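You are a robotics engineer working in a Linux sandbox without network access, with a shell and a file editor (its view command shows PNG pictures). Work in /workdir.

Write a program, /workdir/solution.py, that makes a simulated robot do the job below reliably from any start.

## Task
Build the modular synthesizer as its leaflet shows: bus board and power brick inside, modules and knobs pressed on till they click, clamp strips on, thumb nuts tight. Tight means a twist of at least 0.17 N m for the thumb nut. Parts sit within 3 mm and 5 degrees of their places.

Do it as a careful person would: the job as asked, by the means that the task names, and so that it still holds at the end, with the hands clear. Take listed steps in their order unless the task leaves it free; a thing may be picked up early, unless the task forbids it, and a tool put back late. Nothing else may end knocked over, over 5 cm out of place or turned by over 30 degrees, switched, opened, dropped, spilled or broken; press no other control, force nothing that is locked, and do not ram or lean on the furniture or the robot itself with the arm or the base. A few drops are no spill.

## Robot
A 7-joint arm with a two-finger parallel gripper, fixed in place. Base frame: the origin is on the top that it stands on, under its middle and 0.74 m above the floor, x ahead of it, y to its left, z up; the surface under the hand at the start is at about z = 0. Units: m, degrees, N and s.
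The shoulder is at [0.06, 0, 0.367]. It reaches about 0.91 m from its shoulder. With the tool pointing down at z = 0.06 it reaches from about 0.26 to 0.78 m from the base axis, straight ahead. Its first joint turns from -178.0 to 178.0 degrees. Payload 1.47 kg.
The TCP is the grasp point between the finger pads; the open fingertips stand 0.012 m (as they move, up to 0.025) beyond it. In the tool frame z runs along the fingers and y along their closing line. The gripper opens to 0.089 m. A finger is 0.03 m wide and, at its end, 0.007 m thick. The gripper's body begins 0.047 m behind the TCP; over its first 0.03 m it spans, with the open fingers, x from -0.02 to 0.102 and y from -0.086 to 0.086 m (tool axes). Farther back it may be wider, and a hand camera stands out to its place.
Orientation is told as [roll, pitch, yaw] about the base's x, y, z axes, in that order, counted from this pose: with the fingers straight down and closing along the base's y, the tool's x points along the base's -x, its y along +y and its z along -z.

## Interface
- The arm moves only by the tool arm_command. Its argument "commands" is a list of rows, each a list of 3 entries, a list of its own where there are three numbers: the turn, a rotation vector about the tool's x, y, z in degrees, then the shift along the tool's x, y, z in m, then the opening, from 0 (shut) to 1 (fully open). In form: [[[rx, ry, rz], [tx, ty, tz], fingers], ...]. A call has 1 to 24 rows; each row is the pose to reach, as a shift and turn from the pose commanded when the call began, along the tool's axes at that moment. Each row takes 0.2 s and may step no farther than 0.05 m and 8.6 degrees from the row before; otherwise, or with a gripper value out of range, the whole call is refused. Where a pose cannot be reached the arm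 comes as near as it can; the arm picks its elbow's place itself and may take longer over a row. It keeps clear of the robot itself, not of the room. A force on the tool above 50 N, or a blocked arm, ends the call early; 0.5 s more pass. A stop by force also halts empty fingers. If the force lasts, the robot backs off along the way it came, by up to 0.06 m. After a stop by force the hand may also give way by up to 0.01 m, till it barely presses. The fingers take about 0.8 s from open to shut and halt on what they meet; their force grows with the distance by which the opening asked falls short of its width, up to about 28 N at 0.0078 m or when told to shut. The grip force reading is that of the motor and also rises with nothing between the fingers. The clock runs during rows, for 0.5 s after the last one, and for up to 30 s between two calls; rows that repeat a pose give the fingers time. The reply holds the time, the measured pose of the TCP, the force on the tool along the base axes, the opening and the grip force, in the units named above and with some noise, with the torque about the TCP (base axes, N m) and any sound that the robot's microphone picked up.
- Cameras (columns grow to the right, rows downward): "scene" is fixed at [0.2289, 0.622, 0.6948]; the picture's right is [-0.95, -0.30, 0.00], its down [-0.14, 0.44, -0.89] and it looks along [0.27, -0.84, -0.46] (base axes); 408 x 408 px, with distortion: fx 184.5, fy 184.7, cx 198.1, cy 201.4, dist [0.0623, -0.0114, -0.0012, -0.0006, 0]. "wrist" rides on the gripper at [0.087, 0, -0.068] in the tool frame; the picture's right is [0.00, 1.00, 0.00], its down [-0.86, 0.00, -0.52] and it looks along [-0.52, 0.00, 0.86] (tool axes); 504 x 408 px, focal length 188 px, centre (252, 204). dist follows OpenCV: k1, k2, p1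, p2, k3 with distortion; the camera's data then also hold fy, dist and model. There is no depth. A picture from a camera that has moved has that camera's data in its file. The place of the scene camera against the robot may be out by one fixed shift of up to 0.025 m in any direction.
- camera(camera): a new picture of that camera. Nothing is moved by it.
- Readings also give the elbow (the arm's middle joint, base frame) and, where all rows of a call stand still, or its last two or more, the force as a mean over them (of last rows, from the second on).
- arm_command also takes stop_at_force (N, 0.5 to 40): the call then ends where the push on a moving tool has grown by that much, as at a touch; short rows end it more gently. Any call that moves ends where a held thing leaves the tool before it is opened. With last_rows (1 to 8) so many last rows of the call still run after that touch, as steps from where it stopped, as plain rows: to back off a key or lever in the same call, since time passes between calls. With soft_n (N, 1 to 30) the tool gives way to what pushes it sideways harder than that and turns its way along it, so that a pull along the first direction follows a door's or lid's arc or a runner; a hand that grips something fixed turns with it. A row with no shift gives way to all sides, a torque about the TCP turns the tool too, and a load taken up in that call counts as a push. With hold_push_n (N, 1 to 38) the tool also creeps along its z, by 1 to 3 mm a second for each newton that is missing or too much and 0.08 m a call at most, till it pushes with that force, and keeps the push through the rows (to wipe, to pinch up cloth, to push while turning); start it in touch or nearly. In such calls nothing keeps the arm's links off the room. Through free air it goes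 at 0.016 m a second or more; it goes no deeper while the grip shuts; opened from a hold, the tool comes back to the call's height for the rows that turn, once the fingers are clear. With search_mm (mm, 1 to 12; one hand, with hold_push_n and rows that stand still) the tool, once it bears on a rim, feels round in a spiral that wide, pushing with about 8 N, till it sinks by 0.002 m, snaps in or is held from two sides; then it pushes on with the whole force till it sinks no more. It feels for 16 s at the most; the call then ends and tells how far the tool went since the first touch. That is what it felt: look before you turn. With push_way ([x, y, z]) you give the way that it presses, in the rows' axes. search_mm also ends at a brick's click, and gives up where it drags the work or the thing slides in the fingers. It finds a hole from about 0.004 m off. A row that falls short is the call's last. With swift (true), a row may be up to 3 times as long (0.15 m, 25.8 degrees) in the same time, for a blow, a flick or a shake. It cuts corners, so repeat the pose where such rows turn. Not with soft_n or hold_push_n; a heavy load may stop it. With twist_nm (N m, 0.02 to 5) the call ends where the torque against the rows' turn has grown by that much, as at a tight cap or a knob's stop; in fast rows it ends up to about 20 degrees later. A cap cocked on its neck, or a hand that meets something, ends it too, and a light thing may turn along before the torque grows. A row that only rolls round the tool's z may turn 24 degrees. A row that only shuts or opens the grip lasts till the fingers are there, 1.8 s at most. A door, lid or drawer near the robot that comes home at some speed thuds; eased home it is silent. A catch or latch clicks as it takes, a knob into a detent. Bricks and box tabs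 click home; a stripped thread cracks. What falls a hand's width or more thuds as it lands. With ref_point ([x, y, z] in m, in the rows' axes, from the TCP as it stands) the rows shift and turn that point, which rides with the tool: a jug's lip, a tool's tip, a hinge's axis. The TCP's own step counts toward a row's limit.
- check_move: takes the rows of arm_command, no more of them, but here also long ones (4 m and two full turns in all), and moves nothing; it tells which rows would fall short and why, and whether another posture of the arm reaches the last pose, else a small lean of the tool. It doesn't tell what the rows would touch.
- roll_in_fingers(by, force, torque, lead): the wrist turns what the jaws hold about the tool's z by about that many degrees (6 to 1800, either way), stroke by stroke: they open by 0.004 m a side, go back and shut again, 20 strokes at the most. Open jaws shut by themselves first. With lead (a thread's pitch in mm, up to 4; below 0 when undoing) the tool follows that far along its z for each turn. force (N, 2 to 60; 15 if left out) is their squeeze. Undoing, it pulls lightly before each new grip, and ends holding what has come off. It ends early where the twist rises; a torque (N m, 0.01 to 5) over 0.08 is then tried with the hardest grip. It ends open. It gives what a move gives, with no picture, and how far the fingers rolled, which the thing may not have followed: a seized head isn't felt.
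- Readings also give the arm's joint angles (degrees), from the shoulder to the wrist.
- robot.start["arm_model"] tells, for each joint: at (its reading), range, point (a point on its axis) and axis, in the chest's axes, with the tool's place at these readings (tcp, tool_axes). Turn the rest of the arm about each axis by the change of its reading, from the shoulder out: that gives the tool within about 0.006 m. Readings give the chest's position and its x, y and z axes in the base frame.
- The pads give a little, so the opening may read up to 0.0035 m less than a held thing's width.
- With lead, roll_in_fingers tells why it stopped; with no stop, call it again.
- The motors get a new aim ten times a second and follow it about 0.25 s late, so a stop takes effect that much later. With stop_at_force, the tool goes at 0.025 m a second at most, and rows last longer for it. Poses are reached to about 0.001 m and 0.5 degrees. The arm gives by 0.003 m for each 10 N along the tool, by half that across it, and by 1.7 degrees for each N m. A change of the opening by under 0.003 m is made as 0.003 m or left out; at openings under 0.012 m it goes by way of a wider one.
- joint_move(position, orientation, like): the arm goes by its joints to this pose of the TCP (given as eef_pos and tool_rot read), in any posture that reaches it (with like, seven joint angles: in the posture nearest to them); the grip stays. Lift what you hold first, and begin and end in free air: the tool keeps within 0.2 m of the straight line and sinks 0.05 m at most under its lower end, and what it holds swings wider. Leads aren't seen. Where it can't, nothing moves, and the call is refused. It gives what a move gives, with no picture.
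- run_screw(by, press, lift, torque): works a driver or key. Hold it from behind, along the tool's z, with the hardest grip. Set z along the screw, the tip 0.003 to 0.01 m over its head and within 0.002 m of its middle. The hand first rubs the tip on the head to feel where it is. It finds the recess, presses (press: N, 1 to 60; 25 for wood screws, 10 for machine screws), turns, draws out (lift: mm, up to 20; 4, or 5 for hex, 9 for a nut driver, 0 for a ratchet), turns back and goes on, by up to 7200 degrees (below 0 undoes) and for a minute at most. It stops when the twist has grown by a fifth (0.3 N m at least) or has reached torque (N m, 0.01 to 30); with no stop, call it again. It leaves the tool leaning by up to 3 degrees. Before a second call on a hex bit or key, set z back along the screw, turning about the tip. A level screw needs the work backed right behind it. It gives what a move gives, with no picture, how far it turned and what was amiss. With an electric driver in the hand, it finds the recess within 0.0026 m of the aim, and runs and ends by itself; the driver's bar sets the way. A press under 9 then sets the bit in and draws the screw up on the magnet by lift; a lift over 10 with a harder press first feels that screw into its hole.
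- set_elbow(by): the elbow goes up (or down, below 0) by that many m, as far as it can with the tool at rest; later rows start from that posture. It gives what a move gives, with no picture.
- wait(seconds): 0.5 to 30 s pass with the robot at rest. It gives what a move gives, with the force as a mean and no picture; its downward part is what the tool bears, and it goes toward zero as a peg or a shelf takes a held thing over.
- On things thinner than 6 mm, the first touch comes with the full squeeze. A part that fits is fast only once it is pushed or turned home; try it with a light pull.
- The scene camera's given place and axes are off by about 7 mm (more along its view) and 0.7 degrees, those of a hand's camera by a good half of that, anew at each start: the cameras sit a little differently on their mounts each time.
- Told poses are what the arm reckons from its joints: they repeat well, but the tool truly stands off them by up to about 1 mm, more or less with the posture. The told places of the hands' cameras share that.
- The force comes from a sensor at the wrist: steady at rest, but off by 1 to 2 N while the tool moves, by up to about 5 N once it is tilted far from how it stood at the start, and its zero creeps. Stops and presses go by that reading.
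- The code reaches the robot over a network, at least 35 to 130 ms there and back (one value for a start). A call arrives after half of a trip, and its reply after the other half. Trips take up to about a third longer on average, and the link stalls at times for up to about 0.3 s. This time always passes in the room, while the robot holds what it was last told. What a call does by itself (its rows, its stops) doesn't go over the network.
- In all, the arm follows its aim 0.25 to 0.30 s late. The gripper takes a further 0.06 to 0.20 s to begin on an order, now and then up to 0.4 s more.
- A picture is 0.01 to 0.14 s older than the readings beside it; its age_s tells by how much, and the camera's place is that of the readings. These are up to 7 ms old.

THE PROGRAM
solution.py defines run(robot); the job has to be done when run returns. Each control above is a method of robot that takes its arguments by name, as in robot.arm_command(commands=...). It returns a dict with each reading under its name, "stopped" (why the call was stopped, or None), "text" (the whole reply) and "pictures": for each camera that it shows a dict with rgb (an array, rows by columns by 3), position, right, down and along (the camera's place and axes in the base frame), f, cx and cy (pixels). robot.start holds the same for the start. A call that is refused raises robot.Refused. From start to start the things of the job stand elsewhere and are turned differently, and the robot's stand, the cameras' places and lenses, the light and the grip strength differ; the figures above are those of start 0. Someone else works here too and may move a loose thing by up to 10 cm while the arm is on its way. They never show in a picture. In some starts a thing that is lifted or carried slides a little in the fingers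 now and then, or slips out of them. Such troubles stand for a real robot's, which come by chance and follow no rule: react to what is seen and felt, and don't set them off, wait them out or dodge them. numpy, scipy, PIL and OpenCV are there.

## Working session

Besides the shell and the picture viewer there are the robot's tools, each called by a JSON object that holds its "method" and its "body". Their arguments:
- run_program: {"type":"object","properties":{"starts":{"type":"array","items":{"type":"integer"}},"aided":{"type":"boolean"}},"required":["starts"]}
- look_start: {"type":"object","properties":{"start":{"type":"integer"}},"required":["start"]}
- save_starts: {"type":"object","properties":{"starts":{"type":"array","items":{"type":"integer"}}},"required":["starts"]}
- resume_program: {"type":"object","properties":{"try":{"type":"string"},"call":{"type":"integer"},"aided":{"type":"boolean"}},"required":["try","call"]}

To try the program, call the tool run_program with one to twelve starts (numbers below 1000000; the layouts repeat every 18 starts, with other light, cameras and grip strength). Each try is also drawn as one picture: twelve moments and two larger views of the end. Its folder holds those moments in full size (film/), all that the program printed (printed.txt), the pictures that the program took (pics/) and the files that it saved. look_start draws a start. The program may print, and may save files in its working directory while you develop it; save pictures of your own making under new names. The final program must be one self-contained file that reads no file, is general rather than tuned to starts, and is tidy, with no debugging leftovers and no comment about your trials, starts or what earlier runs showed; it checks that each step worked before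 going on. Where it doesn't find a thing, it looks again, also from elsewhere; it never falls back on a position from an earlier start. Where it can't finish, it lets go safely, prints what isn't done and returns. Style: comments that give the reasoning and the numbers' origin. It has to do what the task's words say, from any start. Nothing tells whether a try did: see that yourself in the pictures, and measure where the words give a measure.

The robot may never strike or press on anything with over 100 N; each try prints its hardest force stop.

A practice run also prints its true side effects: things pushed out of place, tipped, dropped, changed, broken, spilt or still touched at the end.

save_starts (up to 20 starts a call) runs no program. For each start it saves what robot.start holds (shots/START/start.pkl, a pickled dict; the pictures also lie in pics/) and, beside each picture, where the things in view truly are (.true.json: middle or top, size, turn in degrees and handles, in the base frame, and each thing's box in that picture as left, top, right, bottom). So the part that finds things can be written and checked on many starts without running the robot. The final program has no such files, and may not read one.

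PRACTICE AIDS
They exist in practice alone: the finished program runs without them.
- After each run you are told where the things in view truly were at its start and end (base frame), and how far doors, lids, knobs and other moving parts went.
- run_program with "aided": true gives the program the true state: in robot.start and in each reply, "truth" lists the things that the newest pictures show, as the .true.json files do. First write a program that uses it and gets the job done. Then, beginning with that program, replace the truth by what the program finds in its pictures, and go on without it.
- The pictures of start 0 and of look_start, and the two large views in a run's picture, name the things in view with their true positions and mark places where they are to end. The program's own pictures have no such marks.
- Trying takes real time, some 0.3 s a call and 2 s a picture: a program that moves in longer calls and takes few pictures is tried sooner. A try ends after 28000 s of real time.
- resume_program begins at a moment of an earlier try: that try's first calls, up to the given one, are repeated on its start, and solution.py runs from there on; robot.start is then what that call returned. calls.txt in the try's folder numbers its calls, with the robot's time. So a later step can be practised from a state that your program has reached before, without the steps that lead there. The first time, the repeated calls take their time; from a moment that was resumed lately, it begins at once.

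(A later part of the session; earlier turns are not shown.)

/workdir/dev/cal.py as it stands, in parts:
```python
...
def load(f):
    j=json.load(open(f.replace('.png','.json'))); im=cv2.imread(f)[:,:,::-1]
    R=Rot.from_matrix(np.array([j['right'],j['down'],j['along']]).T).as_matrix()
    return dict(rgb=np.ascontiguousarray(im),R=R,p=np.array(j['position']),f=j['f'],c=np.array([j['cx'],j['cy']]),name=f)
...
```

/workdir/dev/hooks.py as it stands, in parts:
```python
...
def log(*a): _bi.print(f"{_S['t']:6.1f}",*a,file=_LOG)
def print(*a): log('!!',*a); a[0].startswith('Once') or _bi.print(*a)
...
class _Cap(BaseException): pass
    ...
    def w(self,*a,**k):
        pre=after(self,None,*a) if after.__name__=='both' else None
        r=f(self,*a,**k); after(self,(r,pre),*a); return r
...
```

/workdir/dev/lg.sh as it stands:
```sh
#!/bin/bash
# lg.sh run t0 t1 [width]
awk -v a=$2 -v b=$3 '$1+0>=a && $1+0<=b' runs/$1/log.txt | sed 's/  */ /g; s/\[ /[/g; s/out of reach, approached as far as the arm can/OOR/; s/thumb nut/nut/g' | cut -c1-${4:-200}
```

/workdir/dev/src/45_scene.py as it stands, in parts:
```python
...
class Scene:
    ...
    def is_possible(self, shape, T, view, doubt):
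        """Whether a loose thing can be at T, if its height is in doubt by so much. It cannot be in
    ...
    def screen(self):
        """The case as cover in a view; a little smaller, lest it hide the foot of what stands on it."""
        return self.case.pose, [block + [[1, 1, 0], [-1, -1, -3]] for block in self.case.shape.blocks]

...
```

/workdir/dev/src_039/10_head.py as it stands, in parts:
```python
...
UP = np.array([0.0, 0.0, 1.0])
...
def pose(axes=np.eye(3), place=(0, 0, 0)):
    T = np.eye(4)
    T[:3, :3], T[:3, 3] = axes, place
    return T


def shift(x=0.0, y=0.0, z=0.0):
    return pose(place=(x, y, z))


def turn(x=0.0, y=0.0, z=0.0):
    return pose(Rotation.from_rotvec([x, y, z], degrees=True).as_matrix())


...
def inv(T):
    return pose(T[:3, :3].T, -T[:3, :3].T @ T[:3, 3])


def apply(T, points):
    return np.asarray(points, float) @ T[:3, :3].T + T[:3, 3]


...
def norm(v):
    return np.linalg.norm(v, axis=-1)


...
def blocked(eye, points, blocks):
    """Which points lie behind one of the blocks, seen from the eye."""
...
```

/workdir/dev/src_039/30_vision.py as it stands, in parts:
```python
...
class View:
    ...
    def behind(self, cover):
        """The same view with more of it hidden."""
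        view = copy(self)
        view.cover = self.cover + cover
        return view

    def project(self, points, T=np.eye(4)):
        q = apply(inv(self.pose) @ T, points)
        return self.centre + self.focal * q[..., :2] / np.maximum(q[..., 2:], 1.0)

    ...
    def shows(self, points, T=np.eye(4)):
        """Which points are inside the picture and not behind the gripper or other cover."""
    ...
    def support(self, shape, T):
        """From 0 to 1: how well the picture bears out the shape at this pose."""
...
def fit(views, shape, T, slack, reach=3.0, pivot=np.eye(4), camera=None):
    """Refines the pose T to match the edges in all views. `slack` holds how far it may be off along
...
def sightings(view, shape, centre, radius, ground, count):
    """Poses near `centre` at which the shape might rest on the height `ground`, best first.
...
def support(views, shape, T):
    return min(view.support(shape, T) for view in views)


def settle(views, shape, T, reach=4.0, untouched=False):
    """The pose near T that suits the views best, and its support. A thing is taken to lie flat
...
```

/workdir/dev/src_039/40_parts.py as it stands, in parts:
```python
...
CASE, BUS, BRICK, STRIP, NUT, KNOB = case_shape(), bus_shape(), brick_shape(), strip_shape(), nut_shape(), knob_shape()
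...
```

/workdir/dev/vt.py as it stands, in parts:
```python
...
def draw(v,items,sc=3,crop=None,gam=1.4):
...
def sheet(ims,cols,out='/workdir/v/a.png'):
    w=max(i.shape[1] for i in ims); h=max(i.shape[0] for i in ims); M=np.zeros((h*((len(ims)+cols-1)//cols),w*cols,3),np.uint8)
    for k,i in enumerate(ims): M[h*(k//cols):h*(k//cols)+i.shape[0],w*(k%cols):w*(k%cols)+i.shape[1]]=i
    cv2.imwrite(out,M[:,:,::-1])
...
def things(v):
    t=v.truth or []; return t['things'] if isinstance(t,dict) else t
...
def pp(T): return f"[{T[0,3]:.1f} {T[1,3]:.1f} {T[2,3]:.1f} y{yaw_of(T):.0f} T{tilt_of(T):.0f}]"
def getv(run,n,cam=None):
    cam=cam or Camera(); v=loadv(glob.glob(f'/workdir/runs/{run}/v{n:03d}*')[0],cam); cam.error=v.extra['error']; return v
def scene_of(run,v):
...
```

View /workdir/v/a.png

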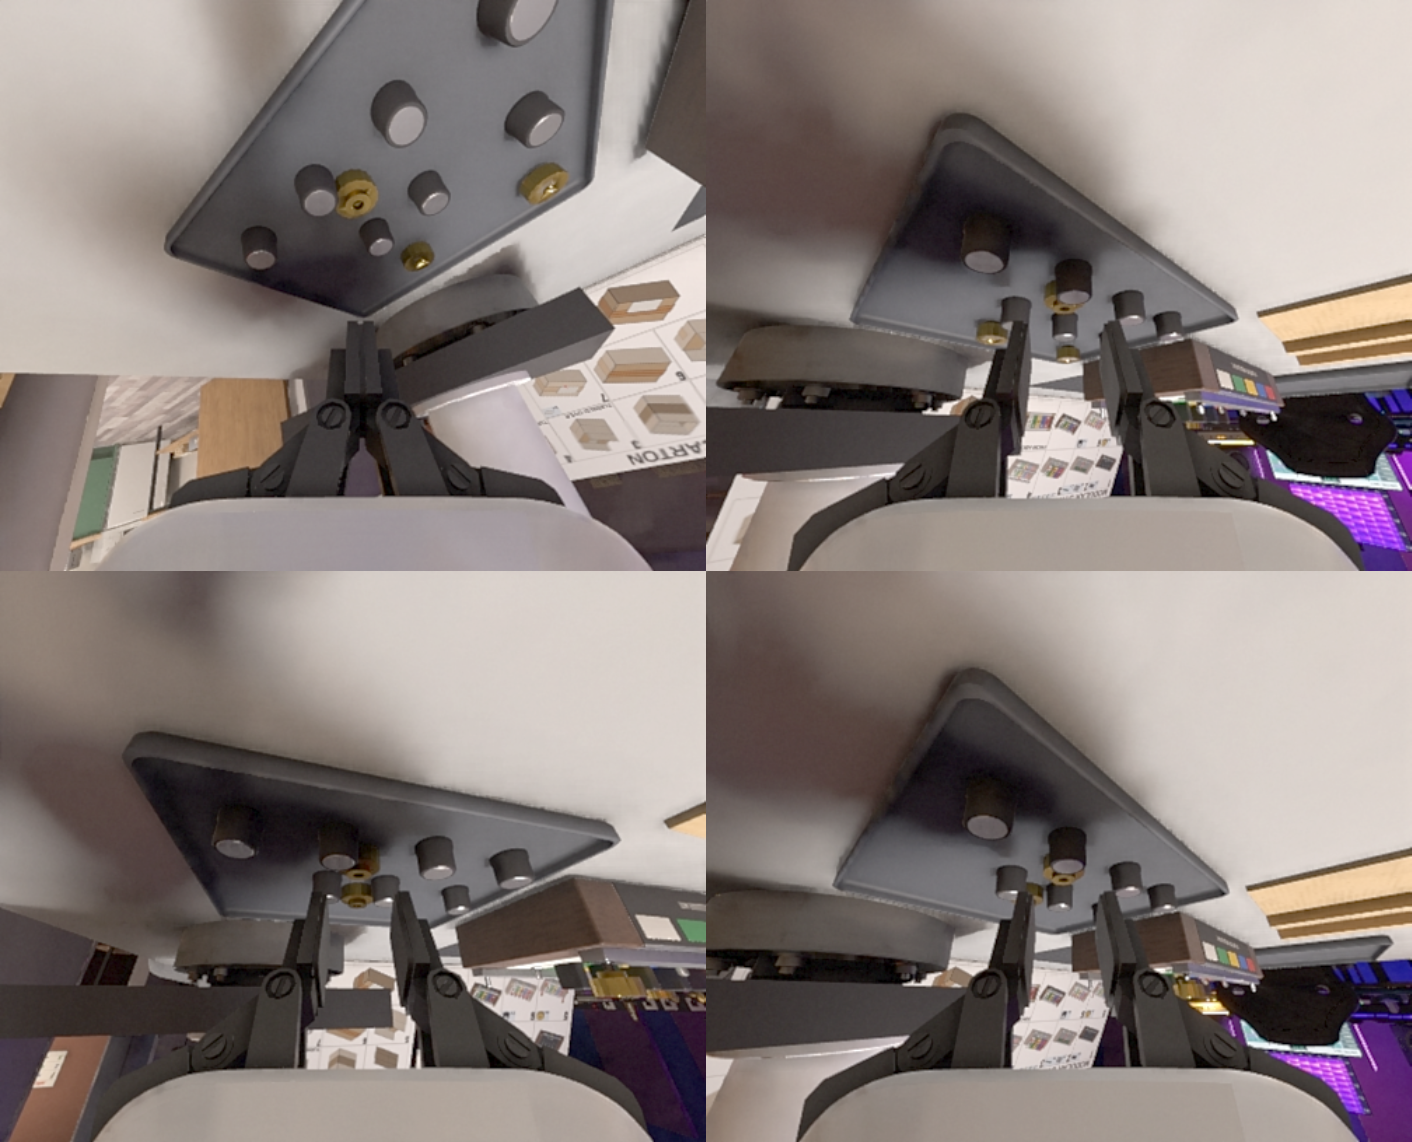

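```bash
cd /workdir; cat > dev/br.sh <<'E'
#!/bin/bash
# br.sh run t0 t1 [n] : brief log of nut/knob handling
grep -av "^ *[0-9.]* *#" runs/${1/_/_start}/log.txt | awk -v a=$2 -v b=$3 '$1>=a && $1<=b' | grep -av " case True\| load \|=== \|LIES\| review " | sed "s/${5:-kno}[^ ]*0\.[^]]*\]//g; s/tra0[^]]*\]//g; s/thumb nut/nut/g; s/Once more: //; s/tool on part//; s/ moved.*//; s/ y-\?[0-9.]*//g; s/\.[0-9]\([] ]\)/\1/g; s/  */ /g" | cut -c1-150 | head -${4:-60}
E
chmod +x dev/br.sh; dev/br.sh 040_149 560 1320 80; grep -a " v[0-9]* .*nut tilt" runs/040_start149/log.txt | tail -1
```

```text
 561 !! the nut slipped out of the fingers.
 565 confirm thu False [0] [172 51 -0]
 565 note thu/side/0.78[262 -10 1]
 574 confirm thu True 66 [0.81, 0.62] [262 -16 3 T17]
 588 lowered True off [0.12 0.22 0.48]
 594 confirm thu False [0.27] [258 -4 3 T17]
 594 note thu/head/0.85[267 -9 1]
 603 confirm thu/head/ True 68 [0.85, 0.83] [266 -11 4]
 603 take thu/head/ [4 -0 31 T30] open 34 tool [298 35 35 T30]
 630 confirm thu/head/ True 69 [0.62, 0.52] [266 -10 4]
 658 lowered True off [-0.51 -0.46 -0.25]
 666 confirm thu/head/ False [0.12] [230 -158 20 T86]
 666 note thu/head/0.88[202 -161 5 T20]
 676 confirm thu True 71 [0.35, 0.76] [202 -161 0]
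 676 take thu [0 -0 28] open 34 tool [447 92 28]
 683 confirm thu True 72 [0.52, 0.87] [203 -160 0]
 700 lowered True off [-0.33 0.56 0.44]
 711 sits nut True 0.85 [0 -0 0]
 711 !! RECOVERED nut 168
 763 survey thu0.52[-7 -19 51] thu/head/0.60[13 40 50 T24] 
 769 confirm thu False 79 [0.52, 0.37] [-7 -19 51]
 769 note thu0.53[-4 -34 50] thu0.49[-4 29 50]
 781 confirm thu False 85 [0.53, 0.19] [-4 -34 50]
 781 note thu0.48[-14 -25 51] thu/side/0.61[-1 27 51]
 792 confirm thu/side/ False 86 [0.61, 0.25] [-1 27 51]
 792 note
 891 survey thu0.48[-14 -25 51] thu0.52[10 43 50] thu/side/0.60[134 77 53] 
 895 confirm thu False 89 [0.52, 0.14] [10 43 50]
 895 note
 905 confirm thu/side/ False 89 [0.6, 0.11] [134 77 53]
 905 note
 915 confirm thu False 86 [0.48, 0.32] [-14 -25 51]
 915 note thu0.58[-6 26 52] thu0.50[-19 -22 51]
 929 confirm thu False 107 [0.58, 0.25] [-6 26 52]
 929 note
 944 confirm thu False 107 [0.5, 0.04] [-19 -22 51]
 944 note
 944 !! no nut is to be found.
1011 survey 
1099 survey thu0.45[4 41 52] 
1103 confirm thu False 128 [0.45, 0.13] [4 41 52]
1103 note thu0.53[-5 31 51] thu0.46[-7 -30 51]
1118 confirm thu False 136 [0.53, 0.17] [-5 31 51]
1118 note
1133 confirm thu False 136 [0.46, 0.21] [-7 -30 51]
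1133 note thu0.47[-15 -24 51] thu/side/0.65[1 25 51]
1147 confirm thu/side/ False 138 [0.65, 0.27] [1 25 51]
1147 note
1160 confirm thu False 138 [0.47, 0] [-15 -24 51]
1160 note thu0.54[-7 -34 52] thu0.51[-8 25 52]
1171 confirm thu False 140 [0.54, 0] [-7 -34 52]
1171 note thu0.62[-4 24 51] thu0.51[-0 -36 52 T25]
1179 confirm thu False 141 [0.62, 0.31] [-4 24 51]
1179 note thu0.60[-11 -33 63 T17] thu0.53[-3 30 50]
1186 confirm thu False 142 [0.6, 0.33] [-11 -33 63 T17]
1186 note thu0.54[-18 -26 52] thu/side/0.65[0 25 51]
1196 confirm thu/side/ False 143 [0.65, 0.29] [0 25 51]
1196 note
1206 confirm thu True 143 [0.45, 0.55] [-29 -37 71]
1206 take thu [0 -0 28] open 34 tool [519 -160 100]
1215 confirm thu False 145 [0.57, 0.13] [-29 -37 71]
1215 !! the nut is not where it was.
1221 confirm thu False 145 [0.57, 0.37] [-29 -37 71]
1221 note thu0.60[0 29 51 T20] thu0.60[-15 6 49 T15] thu0.58[-6 -37 53]
1233 confirm thu False 147 [0.6, 0.13] [-15 6 49 T15]
1233 note
1297 survey thu0.54[8 -19 52] thu/head/0.66[7 36 55 T37] 
1304 confirm thu True 152 [0.47, 0.49] [8 -19 49]
1304 take thu [-1 0 30 T10] open 30 tool [482 -144 80 T10]
1315 confirm thu False 158 [0.46, 0.16] [8 -19 49]
1315 !! the nut is not where it was.
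1315 !! FAILED nut time
 630.7    #257 v70 take thumb nut tilt 180 [266.4 -11.5 11.5 y-91.2]
```

```bash
cd /workdir; grep -a "DROP" runs/040_start149/log.txt | head -4; dev/br.sh 040_149 410 430; for r in 145 150; do grep -a "DROP\|LIES" runs/040_start$r/log.txt | head -7; done; ls runs/040_start149/film | head -20; python3 - <<'E'
exec(open('/workdir/dev/vt.py').read())
for run in ('040_start149','040_start145'):
  seen={}
  for f in sorted(glob.glob(f'/workdir/runs/{run}/v*.pkl')):
    d=pickle.load(open(f,'rb')); t=d.get('truth') or []; t=t['things'] if isinstance(t,dict) else t
    if d['case'] is None: continue
    for x in t:
        if x['name'].endswith('nut') and 'centre' in x:
            p=apply(inv(d['case']),np.array(x['centre'])*1000); k=(tuple((p/15).round().astype(int)*15),x.get('tilt',0)//20*20)
            if p[2]<65: seen.setdefault(k,[]).append(int(f.split('/')[-1][1:4]))
  print(run,[(tuple(map(int,k[0])),k[1],v[0],v[-1],len(v)) for k,v in seen.items()])
E
```

```text
 415.9 !! DROP thu 3 of 13 [94.3 12.7 115.7 y179.5 T0.4]
 495.0 !! DROP thu 3 of 7 [207.0 40.7 116.9 y179.7]
 558.7 !! DROP thu 10 of 12 [120.9 58.1 118.3 y-179.9 T10.0]
1344.0 !! DROP kno 18 of 20 [-81.3 -31.8 117.9 y-89.9 T10.1]
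 415 !! DROP thu 3 of 13 [94 12 115 T0]
 418 !! the nut slipped out of the fingers.
 421 confirm thu False [0] [143 23 -0 T0]
 421 note thu0.81[265 38 1 T0] thu/head/0.76[168 -18 1 T0]
 449.3 !! DROP thu 11 of 17 [-65.9 -2.2 120.2 y-176.4 T25.0]
 452.2 !! LIES tilt 180 [-41.6 -28.2 56.5 y-142.8]
 517.5 !! DROP thu 11 of 16 [139.1 -55.2 117.7 y-175.0 T17.8]
 520.5 !! LIES tilt 92 [96.0 -79.8 11.4 y156.8]
 520.5 !! LIES tilt 180 [-40.0 -30.4 56.5 y-141.2]
 671.6 !! DROP thu/head/ 11 of 24 [121.2 -95.6 116.3 y-164.5 T45.0]
 674.4 !! LIES tilt 90 [91.3 -83.3 11.4 y154.2]
 433.9 !! DROP thu 3 of 16 [198.1 -27.7 119.2 y-147.7 T17.7]
 490.6 !! DROP thu 6 of 16 [190.7 -22.8 120.0 y-143.6 T16.7]
 573.5 !! DROP thu 7 of 13 [140.5 40.5 115.6 y-167.5]
 576.7 !! LIES tilt 34 [812.5 379.2 -732.2 y-88.9 T0.3]
1337.7 !! DROP kno 7 of 12 [-6.0 7.3 116.7 y-95.6]
1420.4 !! DROP kno 8 of 12 [-0.7 -33.4 118.1 y-90.1]
00_0s.png
01_51s.png
02_106s.png
03_159s.png
04_229s.png
05_364s.png
06_523s.png
07_834s.png
08_981s.png
09_1160s.png
10_1433s.png
11_1637s.png
040_start149 [((210, 45, 15), 0, 7, 52, 46), ((270, 30, 15), 0, 7, 57, 51), ((315, 30, 15), 0, 7, 61, 55), ((360, 30, 15), 0, 7, 55, 49), ((165, -15, 0), 0, 53, 58, 6), ((270, 45, 15), 0, 58, 65, 8), ((270, -15, 15), 180, 59, 70, 12), ((-45, 495, 0), 0, 66, 190, 26), ((210, -165, 15), 0, 71, 73, 3), ((-45, 510, 0), 0, 76, 189, 99)]
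040_start145 [((210, 30, 15), 0, 7, 63, 57), ((270, 30, 15), 0, 7, 56, 50), ((315, 30, 15), 0, 7, 60, 54), ((360, 30, 15), 0, 7, 53, 47), ((-45, -30, 60), 180, 54, 78, 25), ((90, -75, 15), 80, 61, 65, 5), ((90, -90, 15), 80, 66, 326, 259), ((195, -210, 0), 0, 79, 92, 14)]
```

```bash
cd /workdir; cat > dev/d5.py <<'E'
# d5.py run x y z n0 n1 [max]: crops round a case-frame place in the nearest views of that range
exec(open('/workdir/dev/vt.py').read())
run=sys.argv[1].replace('_','_start'); q=np.array(sys.argv[2:5],float); ims=[]; L=[]
for n in range(int(sys.argv[5]),int(sys.argv[6])+1):
    v=getv(run,n); p=apply(v.extra['case'],q); d=norm(p-v.pose[:3,3])
    if v.shows(p[None])[0] and not blocked(apply(inv(v.extra['case']),v.pose[:3,3]),q[None]+3*UP,CASE.blocks)[0]: L.append((d,n,v,p))
for d,n,v,p in sorted(sorted(L,key=lambda x:x[0])[:int(sys.argv[7]) if len(sys.argv)>7 else 10],key=lambda x:x[1]):
    u=v.project(p); im=cv2.resize((255*(v.image/255)**(1/1.4)).astype(np.uint8),None,fx=d/55,fy=d/55,interpolation=cv2.INTER_CUBIC)
    im=cv2.getRectSubPix(im,(260,260),tuple(map(float,u*d/55))); cv2.putText(im,f'{n} {v.tag} {d:.0f}',(2,14),0,0.5,(255,0,0)); ims.append(im)
sheet(ims,5)
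E
python3 dev/d5.py 040_145 91 -83 11 61 130 10; dev/br.sh 040_145 829 1030 40
```

```text
 829 sits nut True 0.61 [-0 1 -0]
 829 !! RECOVERED nut 261
 834 confirm thu False 84 [0.47, 0.28] [-8 -20 51 T0]
 834 note
 901 survey thu0.67[90 -86 1 T16] thu0.48[-7 -19 51 T0] 
 909 confirm thu False 97 [0.67, 0.29] [90 -86 1 T16]
 909 note
1008 survey thu0.48[-7 -19 51 T0] thu0.47[-5 30 53 T31] 
1012 confirm thu False 107 [0.47, 0.11] [-5 30 53 T31]
1012 note
1023 confirm thu False 99 [0.48, 0.25] [-7 -19 51 T0]
1023 note
1023 !! no nut is to be found.
```

View /workdir/v/a.png

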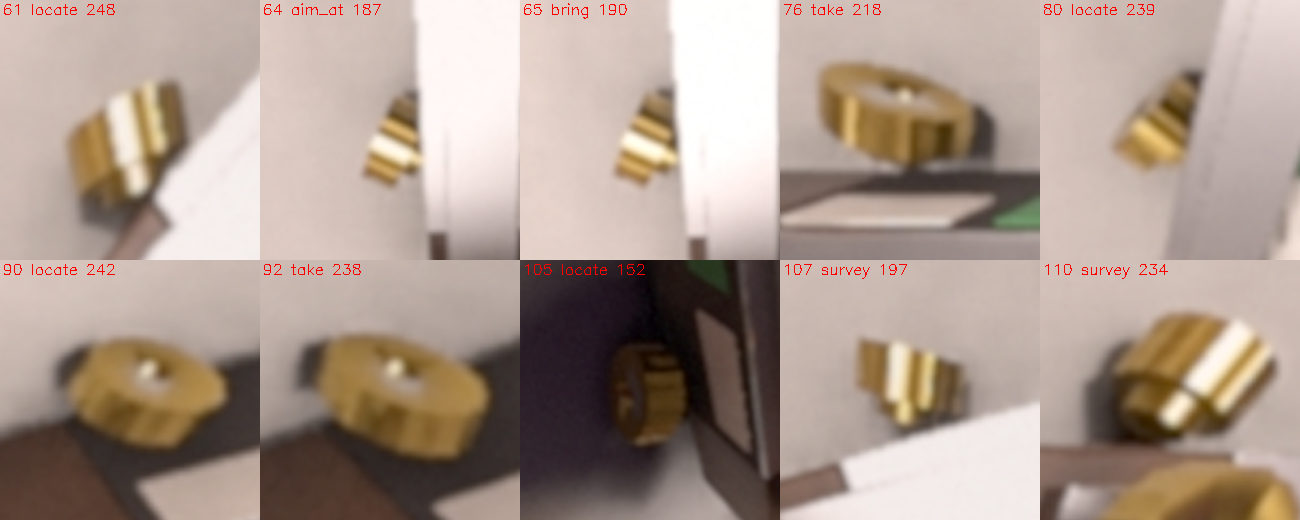

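```bash
cd /workdir; cat > dev/n3.py <<'E'
exec(open('/workdir/dev/vt.py').read())
run='040_start145'; SIDE=NUT.lies[1]
def raw(v,shape,T):
    s=copy(shape); s.paints=[]; return v.support(s,T)
ims=[]
for n in (61,76,90,97,105,107,110):
    v=getv(run,n); B,sc=scene_of(run,v); C=v.extra['case']; w=v.behind([sc.screen()])
    t=[x for x in things(v) if x['name'].endswith('nut') and 70<x.get('tilt',0)<110][0]; p=np.array(t['centre'])*1000
    F=[fit([w],SIDE,shift(*p)@turn(z=a)@shift(z=-12),(3,3,1,.01,.01,15),3) for a in range(0,360,30)]
    T=max(F,key=lambda T:raw(w,SIDE,T)); ims.append(cv2.resize(draw(w,[(SIDE,T)],6,(300,300)),(260,260)))
    S=[T for T in sightings(w,SIDE,p+(20,20,0),100,2,9) if norm((T[:3,3]-p)[:2])<20]
    print(n,pp(inv(C)@T),'raw %.2f sup %.2f'%(raw(w,SIDE,T),w.support(SIDE,T)),'whole %.2f'%w.shows(SIDE.samples[:,0],T).mean(),'poss',sc.is_possible(SIDE,T,w,12),'| sight',[(pp(inv(C)@a),pp(inv(C)@b),round(s,2)) for a in S for b,s in [settle([w],SIDE,a)]])
sheet(ims,4)
E
python3 dev/n3.py
```

```text
61 [94.0 -80.3 -0.6 y-116 T0] raw 0.64 sup 0.64 whole 0.96 poss True | sight [('[97.9 -82.8 1.4 y-19 T0]', '[98.2 -82.6 3.1 y72 T0]', np.float64(0.32)), ('[86.0 -75.1 1.4 y-19 T0]', '[89.0 -70.9 1.5 y-176 T0]', np.float64(0.46))]
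76 [93.0 -84.7 -0.6 y-117 T0] raw 0.64 sup 0.64 whole 1.00 poss True | sight [('[89.0 -80.1 1.4 y-94 T0]', '[87.9 -83.6 3.9 y-9 T0]', np.float64(0.4)), ('[90.5 -94.0 1.4 y-86 T0]', '[90.9 -88.7 -0.2 y58 T0]', np.float64(0.57)), ('[106.0 -81.7 1.5 y-102 T0]', '[102.7 -84.1 2.0 y-107 T0]', np.float64(0.29))]
90 [90.9 -82.3 -0.4 y-116 T0] raw 0.64 sup 0.64 whole 1.00 poss True | sight [('[93.4 -86.0 1.4 y21 T0]', '[91.9 -84.6 1.2 y-117 T0]', np.float64(0.63)), ('[78.7 -85.8 1.4 y28 T0]', '[82.3 -82.6 2.1 y53 T0]', np.float64(0.28)), ('[98.8 -101.2 1.4 y41 T0]', '[96.9 -100.7 2.3 y151 T0]', np.float64(0.37)), ('[109.8 -89.8 1.4 y-89 T0]', '[104.1 -92.2 -0.1 y-89 T0]', np.float64(0.18))]
97 [88.8 -85.2 -0.6 y42 T0] raw 0.70 sup 0.70 whole 1.00 poss True | sight [('[93.2 -88.4 1.7 y-10 T0]', '[91.5 -88.5 1.1 y92 T0]', np.float64(0.67)), ('[80.0 -84.3 1.6 y4 T0]', '[88.1 -86.8 1.7 y40 T0]', np.float64(0.69)), ('[108.3 -83.7 1.8 y-92 T0]', '[96.9 -85.0 0.5 y-104 T0]', np.float64(0.31))]
105 [92.0 -83.4 -0.4 y-114 T0] raw 0.62 sup 0.62 whole 1.00 poss True | sight [('[85.3 -83.3 1.6 y-37 T0]', '[89.7 -83.7 1.5 y-115 T0]', np.float64(0.54)), ('[99.6 -87.4 1.7 y30 T0]', '[97.1 -89.0 -1.3 y163 T0]', np.float64(0.38))]
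107 [91.0 -83.1 -0.3 y-116 T0] raw 0.58 sup 0.58 whole 1.00 poss True | sight [('[91.2 -83.1 1.7 y-115 T0]', '[90.4 -82.6 2.6 y-116 T0]', np.float64(0.55)), ('[106.5 -89.2 1.7 y-106 T0]', '[107.0 -89.2 1.9 y-106 T0]', np.float64(0.12))]
110 [89.7 -83.5 -0.3 y-121 T0] raw 0.57 sup 0.57 whole 1.00 poss True | sight [('[92.7 -86.0 1.7 y-24 T0]', '[90.5 -87.5 2.2 y-50 T0]', np.float64(0.47)), ('[79.0 -81.3 1.6 y-24 T0]', '[81.4 -80.8 2.8 y-97 T0]', np.float64(0.14))]
```

View /workdir/v/a.png

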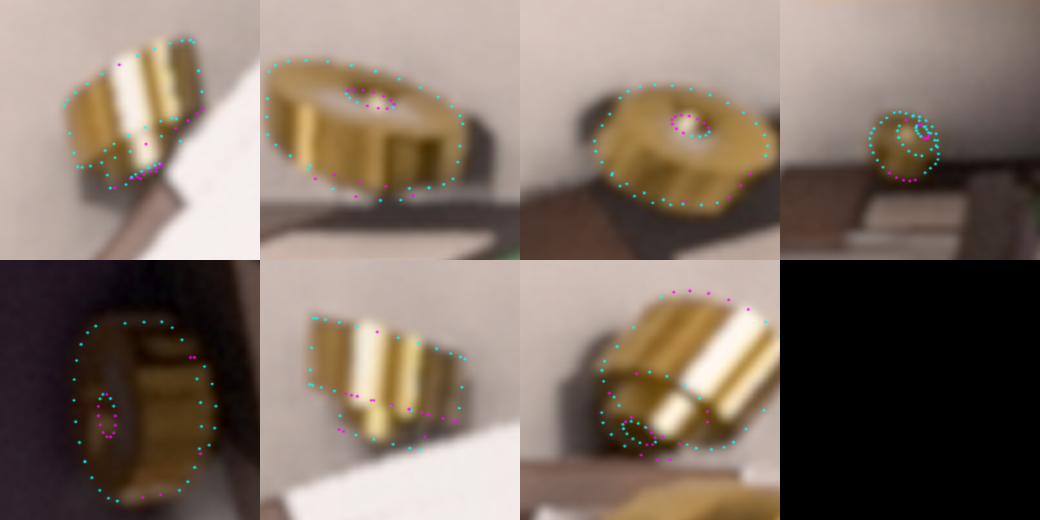

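```bash
cd /workdir; dev/lg.sh 040_start145 1445 1492 170 | head -24; echo; dev/lg.sh 040_start151 1020 1067 170 | head -20
```

```text
1447.6 #517 arm_9 [314.7 -26.0 36.5 y-118.4 T10.3] F [0.0, 0.0, 0.3] w 30.0 [16 15 3 166 -2 9 6] stops so far: 1, the hardest at 50 N
1449.0 #518 arm_2 [314.7 -25.9 36.5 y-118.9 T10.3] F [0.1, 0.0, 0.4] w 19.2 [16 15 4 166 -2 8 6] stops so far: 1, the hardest at 50 N
1454.4 #519 arm_24 [-81.9 -30.7 118.5 y90.0 T10.3] F [0.0, 0.3, 0.2] w 19.2 [-10 29 -16 118 31 34 87] stops so far: 1, the hardest at 50 N
1455.4 #520 arm_2 [-82.4 -30.8 118.0 y90.0 T10.0] F [-0.1, 0.0, 0.2] w 19.2 [-9 29 -16 117 31 34 88] stops so far: 1, the hardest at 50 N
1455.4 #521 v192 aim_at nut tilt 90 [91.9 -84.3 11.7 y156.3 T0.3]
1455.4 load knob [0.67, 0.83] [-0.56 0.1 -0.14] [0. 0.09 0.01]
1457.8 #522 arm_7 [1.6 -19.0 271.3 y99.0 T0.4] F [0.1, 0.0, 0.1] w 19.2 [4 0 -23 127 0 54 108] stops so far: 1, the hardest at 50 N
1457.8 #523 v193 track_case nut tilt 90 [91.9 -84.3 11.7 y156.3 T0.3]
1457.8 case False 0.42 [471.1 -165.3 0.0 y133.8]
1462.3 #524 arm_7 [-81.5 -30.7 118.9 y90.1 T10.2] F [0.0, 0.1, 0.0] w 19.2 [-8 30 -17 117 32 35 87] stops so far: 1, the hardest at 50 N
1462.3 #525 v194 aim_at nut tilt 90 [91.9 -83.8 12.0 y156.2]
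1462.3 load knob [0.77, 0.86] [-0.47 -0.12 -0.11] [-0.02 0.06 -0. ]
1464.7 #526 arm_7 [2.4 -18.5 270.8 y99.1 T0.4] F [0.2, -0.3, 0.1] w 19.2 [5 0 -25 127 0 53 107] stops so far: 1, the hardest at 50 N
1464.7 #527 v195 track_case nut tilt 90 [91.9 -83.8 12.0 y156.2]
1464.7 case False 0.39 [470.9 -165.4 0.0 y133.8]
1469.1 #528 arm_7 [-80.3 -29.9 119.2 y90.2 T10.0] F [0.1, -0.2, 0.1] w 19.2 [-7 30 -18 117 33 35 86] stops so far: 1, the hardest at 50 N
1469.1 #529 v196 aim_at nut tilt 90 [91.8 -84.0 12.0 y156.2]
1469.1 load knob [0.66, 0.67] [-0.16 -0.36 -0.02] [-0.02 0.05 -0.01]
1471.5 #530 arm_7 [3.3 -18.7 270.8 y99.4] F [0.2, -0.2, 0.0] w 19.2 [7 0 -26 127 0 53 108] stops so far: 1, the hardest at 50 N
1471.5 #531 v197 track_case nut tilt 90 [91.8 -84.0 12.0 y156.2]
1471.5 case False 0.44 [470.8 -165.6 0.0 y133.9]
1475.8 #532 arm_7 [-80.8 -30.5 118.9 y89.8 T10.3] F [0.0, -0.1, 0.2] w 19.2 [-6 30 -19 117 34 36 86] stops so far: 1, the hardest at 50 N
1475.8 #533 v198 aim_at nut tilt 90 [91.8 -84.3 12.0 y156.1]
1475.8 load knob [0.63, 0.68] [0.44 0.44 0.14] [0.03 -0.05 0. ]

1026.7 #393 arm_16 [0.1 -34.0 119.9 y-89.8 T9.8] F [0.0, 1.2, 0.4] w 19.2 [-87 16 28 138 -27 36 -37] 
1026.7 #394 v110 aim_at
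1026.7 load knob [0.71, 0.82] [-0.35 -0.11 -0.1 ] [-0. 0.31 -0.01]
1031.1 #395 arm_16 [77.2 33.2 350.9 y-155.7 T15.1] F [-0.2, 1.3, 0.1] w 19.2 [-87 -52 18 156 18 60 -15] 
1031.1 #396 v111 track_case
1031.1 case False 0.43 [219.1 -350.1 0.0 y90.2]
1038.6 #397 arm_16 [0.2 -34.2 119.2 y-90.3 T10.2] F [-0.2, 1.2, 0.3] w 19.2 [-88 16 30 138 -28 37 -35] 
1038.6 #398 v112 aim_at
1038.6 load knob [0.7, 0.8] [0.18 0.2 0.07] [0.03 0.13 0.01]
1042.9 #399 arm_16 [77.9 32.8 351.2 y-155.4 T15.0] F [-0.3, 1.3, 0.0] w 19.2 [-88 -52 18 156 19 60 -16] 
1042.9 #400 v113 track_case
1042.9 case False 0.41 [219.2 -350.2 0.0 y90.3]
1050.3 #401 arm_16 [0.5 -33.7 119.9 y-89.9 T10.3] F [0.1, 1.3, 0.3] w 19.2 [-90 16 31 138 -30 37 -35] 
1050.3 #402 v114 aim_at
1050.3 load knob [0.77, 0.8] [0.08 0.13 0.04] [-0.01 0.23 0.01]
1054.7 #403 arm_16 [77.6 32.7 350.8 y-155.7 T14.8] F [0.2, 1.3, 0.1] w 19.2 [-89 -52 20 156 20 61 -17] 
1054.7 #404 v115 track_case
1054.7 case False 0.45 [219.2 -350.3 0.0 y90.3]
1062.2 #405 arm_16 [0.4 -34.1 120.0 y-90.2 T10.8] F [-0.1, 1.3, 0.4] w 19.2 [-92 17 33 137 -31 38 -34] 
1062.2 #406 v116 aim_at
```

```bash
cd /workdir; dev/br.sh 040_152 750 1320 70; grep -a " case " runs/040_start152/log.txt | awk '$1>740 && $1<1400' | cut -c1-80 | head
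```

```text
 751 !! the nut slipped out of the fingers.
 753 confirm thu False [0.08] [24 -39 50 T0]
 753 note thu0.88[17 -16 52 T0]
 763 confirm thu/head/ True 88 [0.75, 0.76] [17 -15 49 T0]
 801 lowered True off [ 0.19 -0.31 0.14]
 811 confirm thu/head/ False [0.28] [17 -35 50 T0]
 811 note thu0.79[7 -25 56 T21]
 821 confirm thu/head/ True 90 [0.82, 0.61] [18 -25 50 T0]
 862 lowered True off [-0.07 -0.49 -0.66]
 869 confirm thu/head/ False [0] [30 -25 50 T0]
 869 note thu0.49[-15 -26 52 T0] thu0.46[-18 30 51 T0] thu/side/0.74[7 25 51 T17] thu/head/0.78[21 -25 50 T0]
 879 confirm thu/side/ False 92 [0.74, 0.38] [7 25 51 T17]
 879 note thu/head/0.87[21 -25 50 T0]
 947 survey thu0.46[-18 30 51 T0] thu/head/0.87[21 -25 50 T0] thu0.48[-6 -20 52 T0] 
1055 survey thu0.46[-18 30 51 T0] thu0.48[-6 -20 52 T0] thu/side/0.72[12 -2 52 T0] thu0.45[23 -121 5 T21] thu/head/0.84[22 -26 51 T0] 
1058 confirm thu/head/ True 111 [0.37, 0.77] [22 -25 50 T0]
1081 lowered True off [-0.02 0.01 -0.26]
1087 confirm thu/head/ False [0.35] [30 -33 50 T0]
1087 note thu0.56[-11 -25 51 T0] thu/side/0.63[3 23 52 T0] thu/head/0.80[24 -30 50 T0]
1096 confirm thu/head/ True 120 [0.68, 0.79] [26 -30 50 T0]
1118 lowered True off [-0.07 0.22 -0.36]
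1123 confirm thu/head/ False [0.33] [38 -30 50 T0]
1123 note thu0.70[31 -32 52 T0] thu0.54[-10 -25 51 T0]
1135 confirm thu/head/ True 122 [0.71, 0.85] [33 -31 50 T0]
1135 take thu/head/ [12 -0 27 T60] open 34 tool [260 -364 77 T60]
1158 confirm thu/head/ True 123 [0.63, 0.77] [33 -31 50 T0]
1181 !! the nut slipped out of the fingers.
1184 confirm thu False [0] [32 51 57 T0]
1184 note thu0.83[21 168 0 T0]
1193 confirm thu/head/ True 125 [0.81, 0.79] [20 170 -1 T0]
1193 take thu/head/ [12 -0 32 T30] open 34 tool [45 -390 32 T30]
1213 confirm thu/head/ True 126 [0.67, 0] [21 170 -1 T0]
1225 !! the fingers did not get hold of the nut.
1227 confirm thu/head/ False [0.47] [21 170 -1 T0]
1227 note thu0.52[-11 20 52 T0] thu/head/0.84[22 171 -0 T0]
1238 confirm thu/head/ True 128 [0.74, 0.78] [22 170 -1 T0]
1238 take thu/head/ [3 -0 31 T25] open 34 tool [45 -380 31 T25]
1261 confirm thu/head/ True 129 [0.39, 0.69] [24 170 -1 T0]
1303 lowered True off [-0.46 -0.31 -0.25]
1312 confirm thu/head/ False [0.19] [308 -160 21 T87]
1312 note thu/head/0.83[282 -158 5 T16]
1312 !! FAILED nut time
1319 confirm kno True 9 [0.96, 0.95] [204 -1 4 T0]
1319 take kno [-2 0 32 T18] open 30 tool [222 -196 36 T18]
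1336.8 case True 0.68 [217.8 -399.6 -0.0 y89.5 T0.4]
1346.9 case True 0.68 [218.2 -400.3 0.4 y89.6 T0.3]
1375.3 case True 0.64 [219.1 -401.4 0.6 y89.5]
1382.0 case True 0.65 [219.1 -401.3 0.5 y89.6]
```

```bash
cd /workdir; grep -ah " case \(True\|False\)" runs/03[3489]*/log.txt | awk '{b=int($4*20)/20; c[$3" "b]++} END{for(k in c) print k,c[k]}' | sort | tr '\n' ';'; echo; grep -a " case " runs/040_start152/log.txt | awk '$1>1380' | awk '{y=$8; sub(/y/,"",y); sub(/]/,"",y); if((y-p)^2>4) print; p=y}' | head; grep -a "case False" runs/03[3489]*/log.txt | cut -c1-100
```

```text
False 0.1 4;False 0.15 1;False 0.2 1;True 0.5 1;True 0.55 10;True 0.6 33;True 0.65 158;True 0.7 558;True 0.75 853;True 0.8 680;True 0.85 618;True 0.9 190;
1382.0 case True 0.65 [219.1 -401.3 0.5 y89.6]
1620.9 case False 0.4 [232.4 -391.6 0.0 y141.0]
runs/033_start119/log.txt: 118.3 case False 0.12 [467.2 -152.7 0.0 y135.3]
runs/033_start119/log.txt: 127.9 case False 0.14 [467.2 -152.8 0.0 y135.4]
runs/033_start119/log.txt: 137.6 case False 0.13 [467.2 -152.5 0.0 y135.3]
runs/033_start119/log.txt: 147.3 case False 0.18 [467.0 -152.6 0.0 y135.4]
runs/033_start119/log.txt: 157.0 case False 0.2 [467.2 -152.4 0.0 y135.4]
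runs/033_start119/log.txt: 166.7 case False 0.12 [467.1 -152.7 0.0 y135.3]
```

```bash
cd /workdir; dev/br.sh 040_152 1382 1625 50 thu; grep -a "#" runs/040_start152/log.txt | awk '$1>1382 && $1<1625' | grep -a "arm_\|join" | awk '{s=$0; sub(/.*F \[/,"",s); sub(/\].*/,"",s); n=split(s,f,", "); if (f[1]^2+f[2]^2>9 || $0~/stopped|reach/) print}' | cut -c1-200 | head -20
```

```text
1382 sits knob True 0.83 [-0 -0 -0]
1389 lowered True off [0.78 0.13 0.07]
1396 confirm kno True 9 [0.73, 0.98] [303 -9 2]
1396 take kno [1 -0 31 T10] open 30 tool [232 -99 35 T10]
1399 confirm kno True 140 [0.97, 0.77] [303 -9 2]
1413 lowered True off [0.62 0.12 2.53]
1423 sits knob True 0.86 [0 -0 0]
1432 lowered True off [-0 0.05 -0.05]
1440 confirm kno True 9 [0.78, 0.97] [197 -56 3]
1440 take kno [0 -0 29] open 30 tool [275 -203 33]
1443 confirm kno True 144 [0.69, 0.89] [198 -56 3]
1456 lowered True off [ 0.05 -0 0.13]
1459 sits knob True 0.91 [-0 -0 -0]
1463 lowered True off [-0.02 -0.24 -0.14]
1471 confirm kno True 9 [0.78, 0.94] [296 -67 3]
1471 take kno [0 -0 29] open 30 tool [286 -104 33]
1476 confirm kno True 148 [0.37, 0.86] [297 -66 3]
1488 lowered True off [-0.27 0.22 -0.45]
1491 sits knob True 0.97 [-0 -0 -0]
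1495 lowered True off [-0.01 -0.86 -0.35]
1503 confirm kno True 9 [0.82, 0.93] [347 -71 3]
1503 take kno [0 -0 29] open 30 tool [291 -54 33]
1510 confirm kno True 152 [0.45, 0.84] [348 -70 3]
1521 !! DROP kno 21 of 24 [40 33 116]
1524 !! the knob slipped out of the fingers.
1527 confirm kno False [0.13] [87 17 49]
1527 note kno0.97[55 15 51]
1535 confirm kno True 154 [0.91, 0.86] [55 16 49]
1550 lowered True off [ 0.38 -0.36 -0.06]
1556 confirm kno False [0.26] [55 4 49]
1556 note kno0.96[54 5 50]
1566 confirm kno True 156 [0.63, 0.84] [56 6 49]
1581 lowered True off [-0.12 -0.56 -0.06]
1587 confirm kno False [0.22] [56 -5 49]
1587 note kno0.94[54 -1 50]
1597 confirm kno True 158 [0.83, 0.78] [56 -0 49]
1597 take kno [0 -0 29] open 30 tool [219 -345 79]
1604 confirm kno True 159 [0.49, 0.74] [56 0 49]
1620 case False 0 [232 -391 0]
1389.3    #486 arm_7 [-81.0 32.2 94.3 y-165.0] F [0.2, 0.0, 0.4] w 0.0 [-79  28   4 122  -3  30   2] stopped in row 7: TOUCH
1391.3    #487 arm_7 hold_p=15 [-81.2 32.6 92.9 y-165.0] F [-1.7, 7.5, 15.5] w 0.0 [-79  29   3 122  -3  30   2] heard: snap
1413.1    #497 arm_16 [-40.4 33.2 87.6 y90.1 T10.0] F [0.9, 0.2, -0.3] w 19.6 [-78  24   2 132  22  24  84] stopped in row 14: TOUCH
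1421.4    #498 arm_4 hold_p=8 search=4 [-40.0 33.3 84.8 y90.4 T10.6] F [1.4, -0.1, 0.5] w 19.6 [-78  24   2 133  24  22  81] the tool went since the first touch: [-0.0003, 0.0011, 0.0002] | stopped in
1432.5    #504 arm_7 [-40.6 33.6 94.2 y-164.8] F [0.3, 0.3, 0.7] w 0.0 [-84  24   9 131  -8  26   6] stopped in row 7: TOUCH
1434.5    #505 arm_7 hold_p=15 [-40.9 33.1 93.7 y-164.8] F [-1.3, 6.8, 14.5] w 0.0 [-83  24   8 131  -8  26   6] 
1436.5    #506 arm_7 hold_p=23 [-41.0 33.0 92.7 y-164.8] F [-3.0, 10.9, 23.6] w 0.0 [-83  24   8 131  -8  26   6] heard: snap
1456.7    #516 arm_16 [0.1 -34.5 82.7 y-90.1] F [0.2, 0.3, 0.4] w 19.6 [-96  27  29 132 -30  26 -42] stopped in row 15: TOUCH
1463.4    #521 arm_7 [-0.2 -33.0 94.1 y-90.2] F [0.1, 0.3, 0.6] w 0.0 [-97  25  30 133 -28  28 -44] stopped in row 7: TOUCH
1465.4    #522 arm_7 hold_p=15 [-0.6 -33.1 93.8 y-90.0] F [-3.6, 4.9, 15.3] w 0.0 [-97  25  30 133 -28  28 -44] 
1467.4    #523 arm_7 hold_p=23 [-0.9 -32.9 92.3 y-90.0 T0.4] F [-5.0, 8.2, 25.0] w 0.0 [-96  26  30 132 -28  28 -44] heard: snap
1488.8    #533 arm_16 [0.5 32.8 82.8 y-90.2] F [-0.1, 0.8, 0.3] w 19.6 [-66  20  -6 139   6  21 -76] stopped in row 16: TOUCH
1495.5    #538 arm_7 [-0.8 33.0 93.9 y-90.2] F [0.3, 0.5, 0.7] w 0.0 [-65  19  -7 139   5  23 -76] stopped in row 7: TOUCH
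1497.5    #539 arm_7 hold_p=15 [-0.7 33.3 92.5 y-90.2] F [-2.4, 4.8, 14.4] w 0.0 [-65  19  -7 139   5  22 -76] heard: snap
1550.4    #556 arm_16 [55.1 15.8 90.6 y-89.6] F [-0.2, 0.3, 0.2] w 0.0 [-68  14   1 148   0  18 -67] stopped in row 11: TOUCH
1581.1    #565 arm_16 [55.6 6.5 90.6 y-89.5] F [-0.1, 0.3, 0.2] w 0.0 [-60  14  -5 148   5  18 -70] stopped in row 10: TOUCH
```

```bash
cd /workdir; dev/lg.sh 040_start152 1597 1625 230; grep -a " case " runs/040_start152/log.txt | awk '$1>1480 && $1<1800' | cut -c1-70 | head -8; python3 - <<'E'
exec(open('/workdir/dev/vt.py').read())
for n in (158,159,160,161):
    v=getv('040_start152',n); print(n,[(t['name'][:8],np.round(np.array(t['centre'])*1000).tolist(),t['yaw']) for t in things(v) if t['name'].endswith('case')])
E
```

```text
1597.4 #571 arm_18 [59.0 54.0 137.1 y-51.7 T29.9] F [-0.8, 0.7, 0.3] w 0.0 [-67 6 -16 172 -22 -28 -100] 
1597.4 #572 v159 locate
1597.4 confirm kno True 158 [0.83, 0.78] [56.2 -0.7 49.4 y-89.6] moved [1.9 0. ]
1597.4 take kno tool on part [0.0 -0.0 29.5 y-0.0] open 30 tool [219.2 -345.4 79.5 y-90.0]
1604.6 #573 arm_20 [56.1 -1.2 110.4 y-179.7 T0.3] F [0.0, 0.3, -0.4] w 29.9 [-40 11 -23 147 11 23 17] 
1604.6 #574 v160 take
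1604.6 confirm kno True 159 [0.49, 0.74] [56.7 0.2 49.4 y-179.6] moved [1. 0.]
1610.9 #575 arm_10 [56.6 0.6 78.4 y-179.7] F [0.3, 0.3, -0.2] w 29.9 [-44 18 -18 147 19 17 11] 
1612.3 #576 arm_2 [56.6 0.2 78.6 y-179.6] F [1.6, 0.3, -0.2] w 22.0 [-44 18 -18 147 19 17 10] 
1616.3 #577 arm_17 [40.3 32.3 116.1 y-89.9] F [0.2, 0.5, -0.3] w 19.6 [-54 10 -15 147 6 24 -75] heard: pop
1616.3 #578 v161 aim_at clamp strip tilt 16 [50.9 -41.5 86.3 y47.4] clamp strip tilt 10 [-35.6 21.9 55.4 y51.4] green delay module tilt 10 [34.5 14.4 60.4 y50.4]
1616.3 load knob [0.29, 0.69] [0.14 0.21 6.78] [0.16 -0.39 -0. ]
1620.9 #579 arm_17 [71.6 27.3 349.7 y-158.0 T14.8] F [-0.3, 0.2, 0.1] w 19.6 [-63 -35 -5 149 -4 52 3] 
1620.9 #580 v162 track_case clamp strip tilt 16 [50.9 -41.5 86.3 y47.4] clamp strip tilt 10 [-35.6 21.9 55.4 y51.4] green delay module tilt 10 [34.5 14.4 60.4 y50.4]
1620.9 case False 0.4 [232.4 -391.6 0.0 y141.0]
1484.3 case True 0.65 [217.9 -401.6 0.5 y89.6]
1491.1 case True 0.65 [218.2 -401.5 0.6 y89.6]
1620.9 case False 0.4 [232.4 -391.6 0.0 y141.0]
1629.1 case True 0.57 [232.3 -392.6 0.4 y140.8]
1640.0 case True 0.55 [232.2 -392.7 0.3 y140.8]
1655.1 case False 0.39 [232.5 -391.7 0.0 y141.0]
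1663.2 case False 0.45 [232.4 -391.9 0.0 y141.0]
1668.8 case True 0.56 [231.9 -392.8 0.4 y140.8]
158 [('synthesi', [219.0, -400.0, 34.0], 90.0)]
159 [('synthesi', [219.0, -400.0, 34.0], 90.0)]
160 [('synthesi', [219.0, -400.0, 34.0], 90.0)]
161 [('synthesi', [233.0, -391.0, 34.0], 141.0)]
```

```bash
cd /workdir; dev/br.sh 040_153 560 1320 75; grep -a "force on the tool\|50 N" runs/040_start153/log.txt | head -1 | cut -c1-260;  grep -a -B3 "50 N" runs/040_start145/log.txt | head -4 | cut -c1-260
```

```text
 560 !! the nut slipped out of the fingers.
 563 confirm thu False [0] [168 -41 -1]
 563 note thu0.83[161 33 0] thu0.70[255 27 1] thu/side/0.79[181 -59 0 T22]
 573 confirm thu True 65 [0.69, 0.81] [176 -57 6 T34]
 573 take thu [-16 0 31 T46] open 30 tool [384 12 43 T11]
 591 confirm thu True 66 [0.84, 0.63] [175 -57 7 T39]
 602 !! the fingers did not get hold of the nut.
 605 confirm thu False [0] [175 -57 7 T39]
 605 note thu0.82[254 27 0] thu0.75[188 -53 0] thu/side/0.90[162 25 2]
 615 confirm thu True 68 [0.7, 0.83] [188 -54 2]
 645 lowered True off [ 0.16 -0. -0.26]
 652 confirm thu False [0.62] [188 -42 2]
 652 note thu0.79[253 27 0] thu/side/0.87[159 32 -0]
 664 confirm thu True 70 [0.8, 0.76] [253 26 2]
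 664 take thu [3 -0 32 T25] open 34 tool [277 4 36 T25]
 671 confirm thu True 71 [0.56, 0.71] [253 27 2]
 683 lowered True off [-0.83 0.44 0.29]
 692 sits nut True 0 [0 0 0]
 692 !! RECOVERED nut 193
 695 confirm thu True 70 [0.77, 0.55] [161 30 -0]
 734 lowered True off [1.39 0.07 7.84]
 746 confirm thu False [0] [173 80 -0]
 746 note
 812 survey thu0.72[187 -30 1] thu/head/0.90[158 40 1] thu0.52[-11 -20 52] thu/side/0.64[9 33 51] thu/side/0.61[-142 99 0] 
 911 survey thu0.52[-11 -20 52] thu/side/0.61[-142 99 0] thu0.86[188 -34 1] thu/head/0.89[157 40 0] thu/side/0.65[5 26 51] 
 916 confirm thu/head/ True 89 [0.88, 0.78] [157 40 -0]
 916 take thu/head/ [-0 0 27] open 30 tool [330 -76 27]
 939 !! the hand did not get over the nut.
 943 confirm thu/head/ True 102 [0.71, 0.74] [156 40 -0]
 943 take thu/head/ [-0 0 27] open 30 tool [330 -76 27]
 964 confirm thu/head/ True 103 [0.72, 0.81] [155 39 -0]
 972 !! the fingers did not get hold of the nut.
1032 survey thu/side/0.61[-142 99 0] thu0.86[188 -34 1] thu/side/0.65[5 26 51] thu/head/0.92[158 40 1] thu0.61[7 -20 52] 
1131 survey thu/side/0.61[-142 99 0] thu0.61[7 -20 52] thu0.70[187 -32 2] thu/head/0.84[156 40 1] thu/side/0.61[4 26 51] 
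1136 confirm thu/head/ True 117 [0.76, 0.79] [157 40 -0]
1136 take thu/head/ [0 -0 27] open 34 tool [330 -76 27]
1155 confirm thu/head/ True 130 [0.41, 0.73] [155 40 -0]
1167 !! DROP thu/head/ 16 of 24 [184 28 115]
1170 !! the nut slipped out of the fingers.
1173 confirm thu False [0] [156 39 -0]
1173 note thu0.71[190 -34 2] thu/head/0.96[304 19 2]
1180 confirm thu/head/ True 132 [0.51, 0.84] [301 21 3]
1180 take thu/head/ [12 -0 32 T30] open 34 tool [251 40 36 T30]
1211 confirm thu/head/ True 133 [0.77, 0.75] [302 21 3]
1222 !! the fingers did not get hold of the nut.
1224 confirm thu/head/ False [0.51] [302 21 3]
1224 note thu0.83[186 -32 1] thu/head/0.86[306 23 0]
1229 confirm thu True 135 [0.76, 0.76] [187 -33 3]
1265 lowered True off [ 0.06 0.15 -0.26]
1271 confirm thu False [0.62] [195 -42 3]
1271 note thu/head/0.92[307 23 2]
1281 confirm thu/head/ True 137 [0.7, 0.85] [304 22 3]
1281 take thu/head/ [3 -0 31 T25] open 34 tool [240 39 35 T25]
1312 confirm thu/head/ True 138 [0.59, 0.82] [304 23 3]
1312 !! FAILED nut time
1318 confirm thu False 108 [0.61, 0.23] [7 -20 52]
1318 note thu/side/0.67[122 -62 50]
 939.5    #336 arm_8 [154.8 41.2 73.3 y-1.1] F [-0.4, 2.3, 0.9] w 30.0 [  10    8  -20  165   22    8 -167] stops so far: 1, the hardest at 50 N | stopped in row 8: the force on the tool passed its limit at 50 N (the readings are from after the stop)
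 762.1 confirm thu/head/ True 89 [0.57, 0.72] [196.6 -204.7 -0.8 y-133.8] moved [3. 0.]
 762.1 take thu/head/ tool on part [10.9 -0.0 29.1 y180.0 T55.0] open 34 tool [478.8 107.4 29.1 y75.0 T55.0]
 786.8    #295 arm_24 [177.2 -173.7 79.6 y-59.0 T54.8] F [0.3, 0.0, 0.0] w 34.0 [ -15   30    4  135   82   53 -162] 
 787.8    #296 arm_2 [177.3 -174.4 61.9 y-59.1 T54.5] F [0.2, 0.4, 0.2] w 34.0 [ -14   34    4  133   84   53 -164] stops so far: 1, the hardest at 50 N | stopped in row 2: the force on the tool passed its limit at 50 N (the readings are from after the stop)
```

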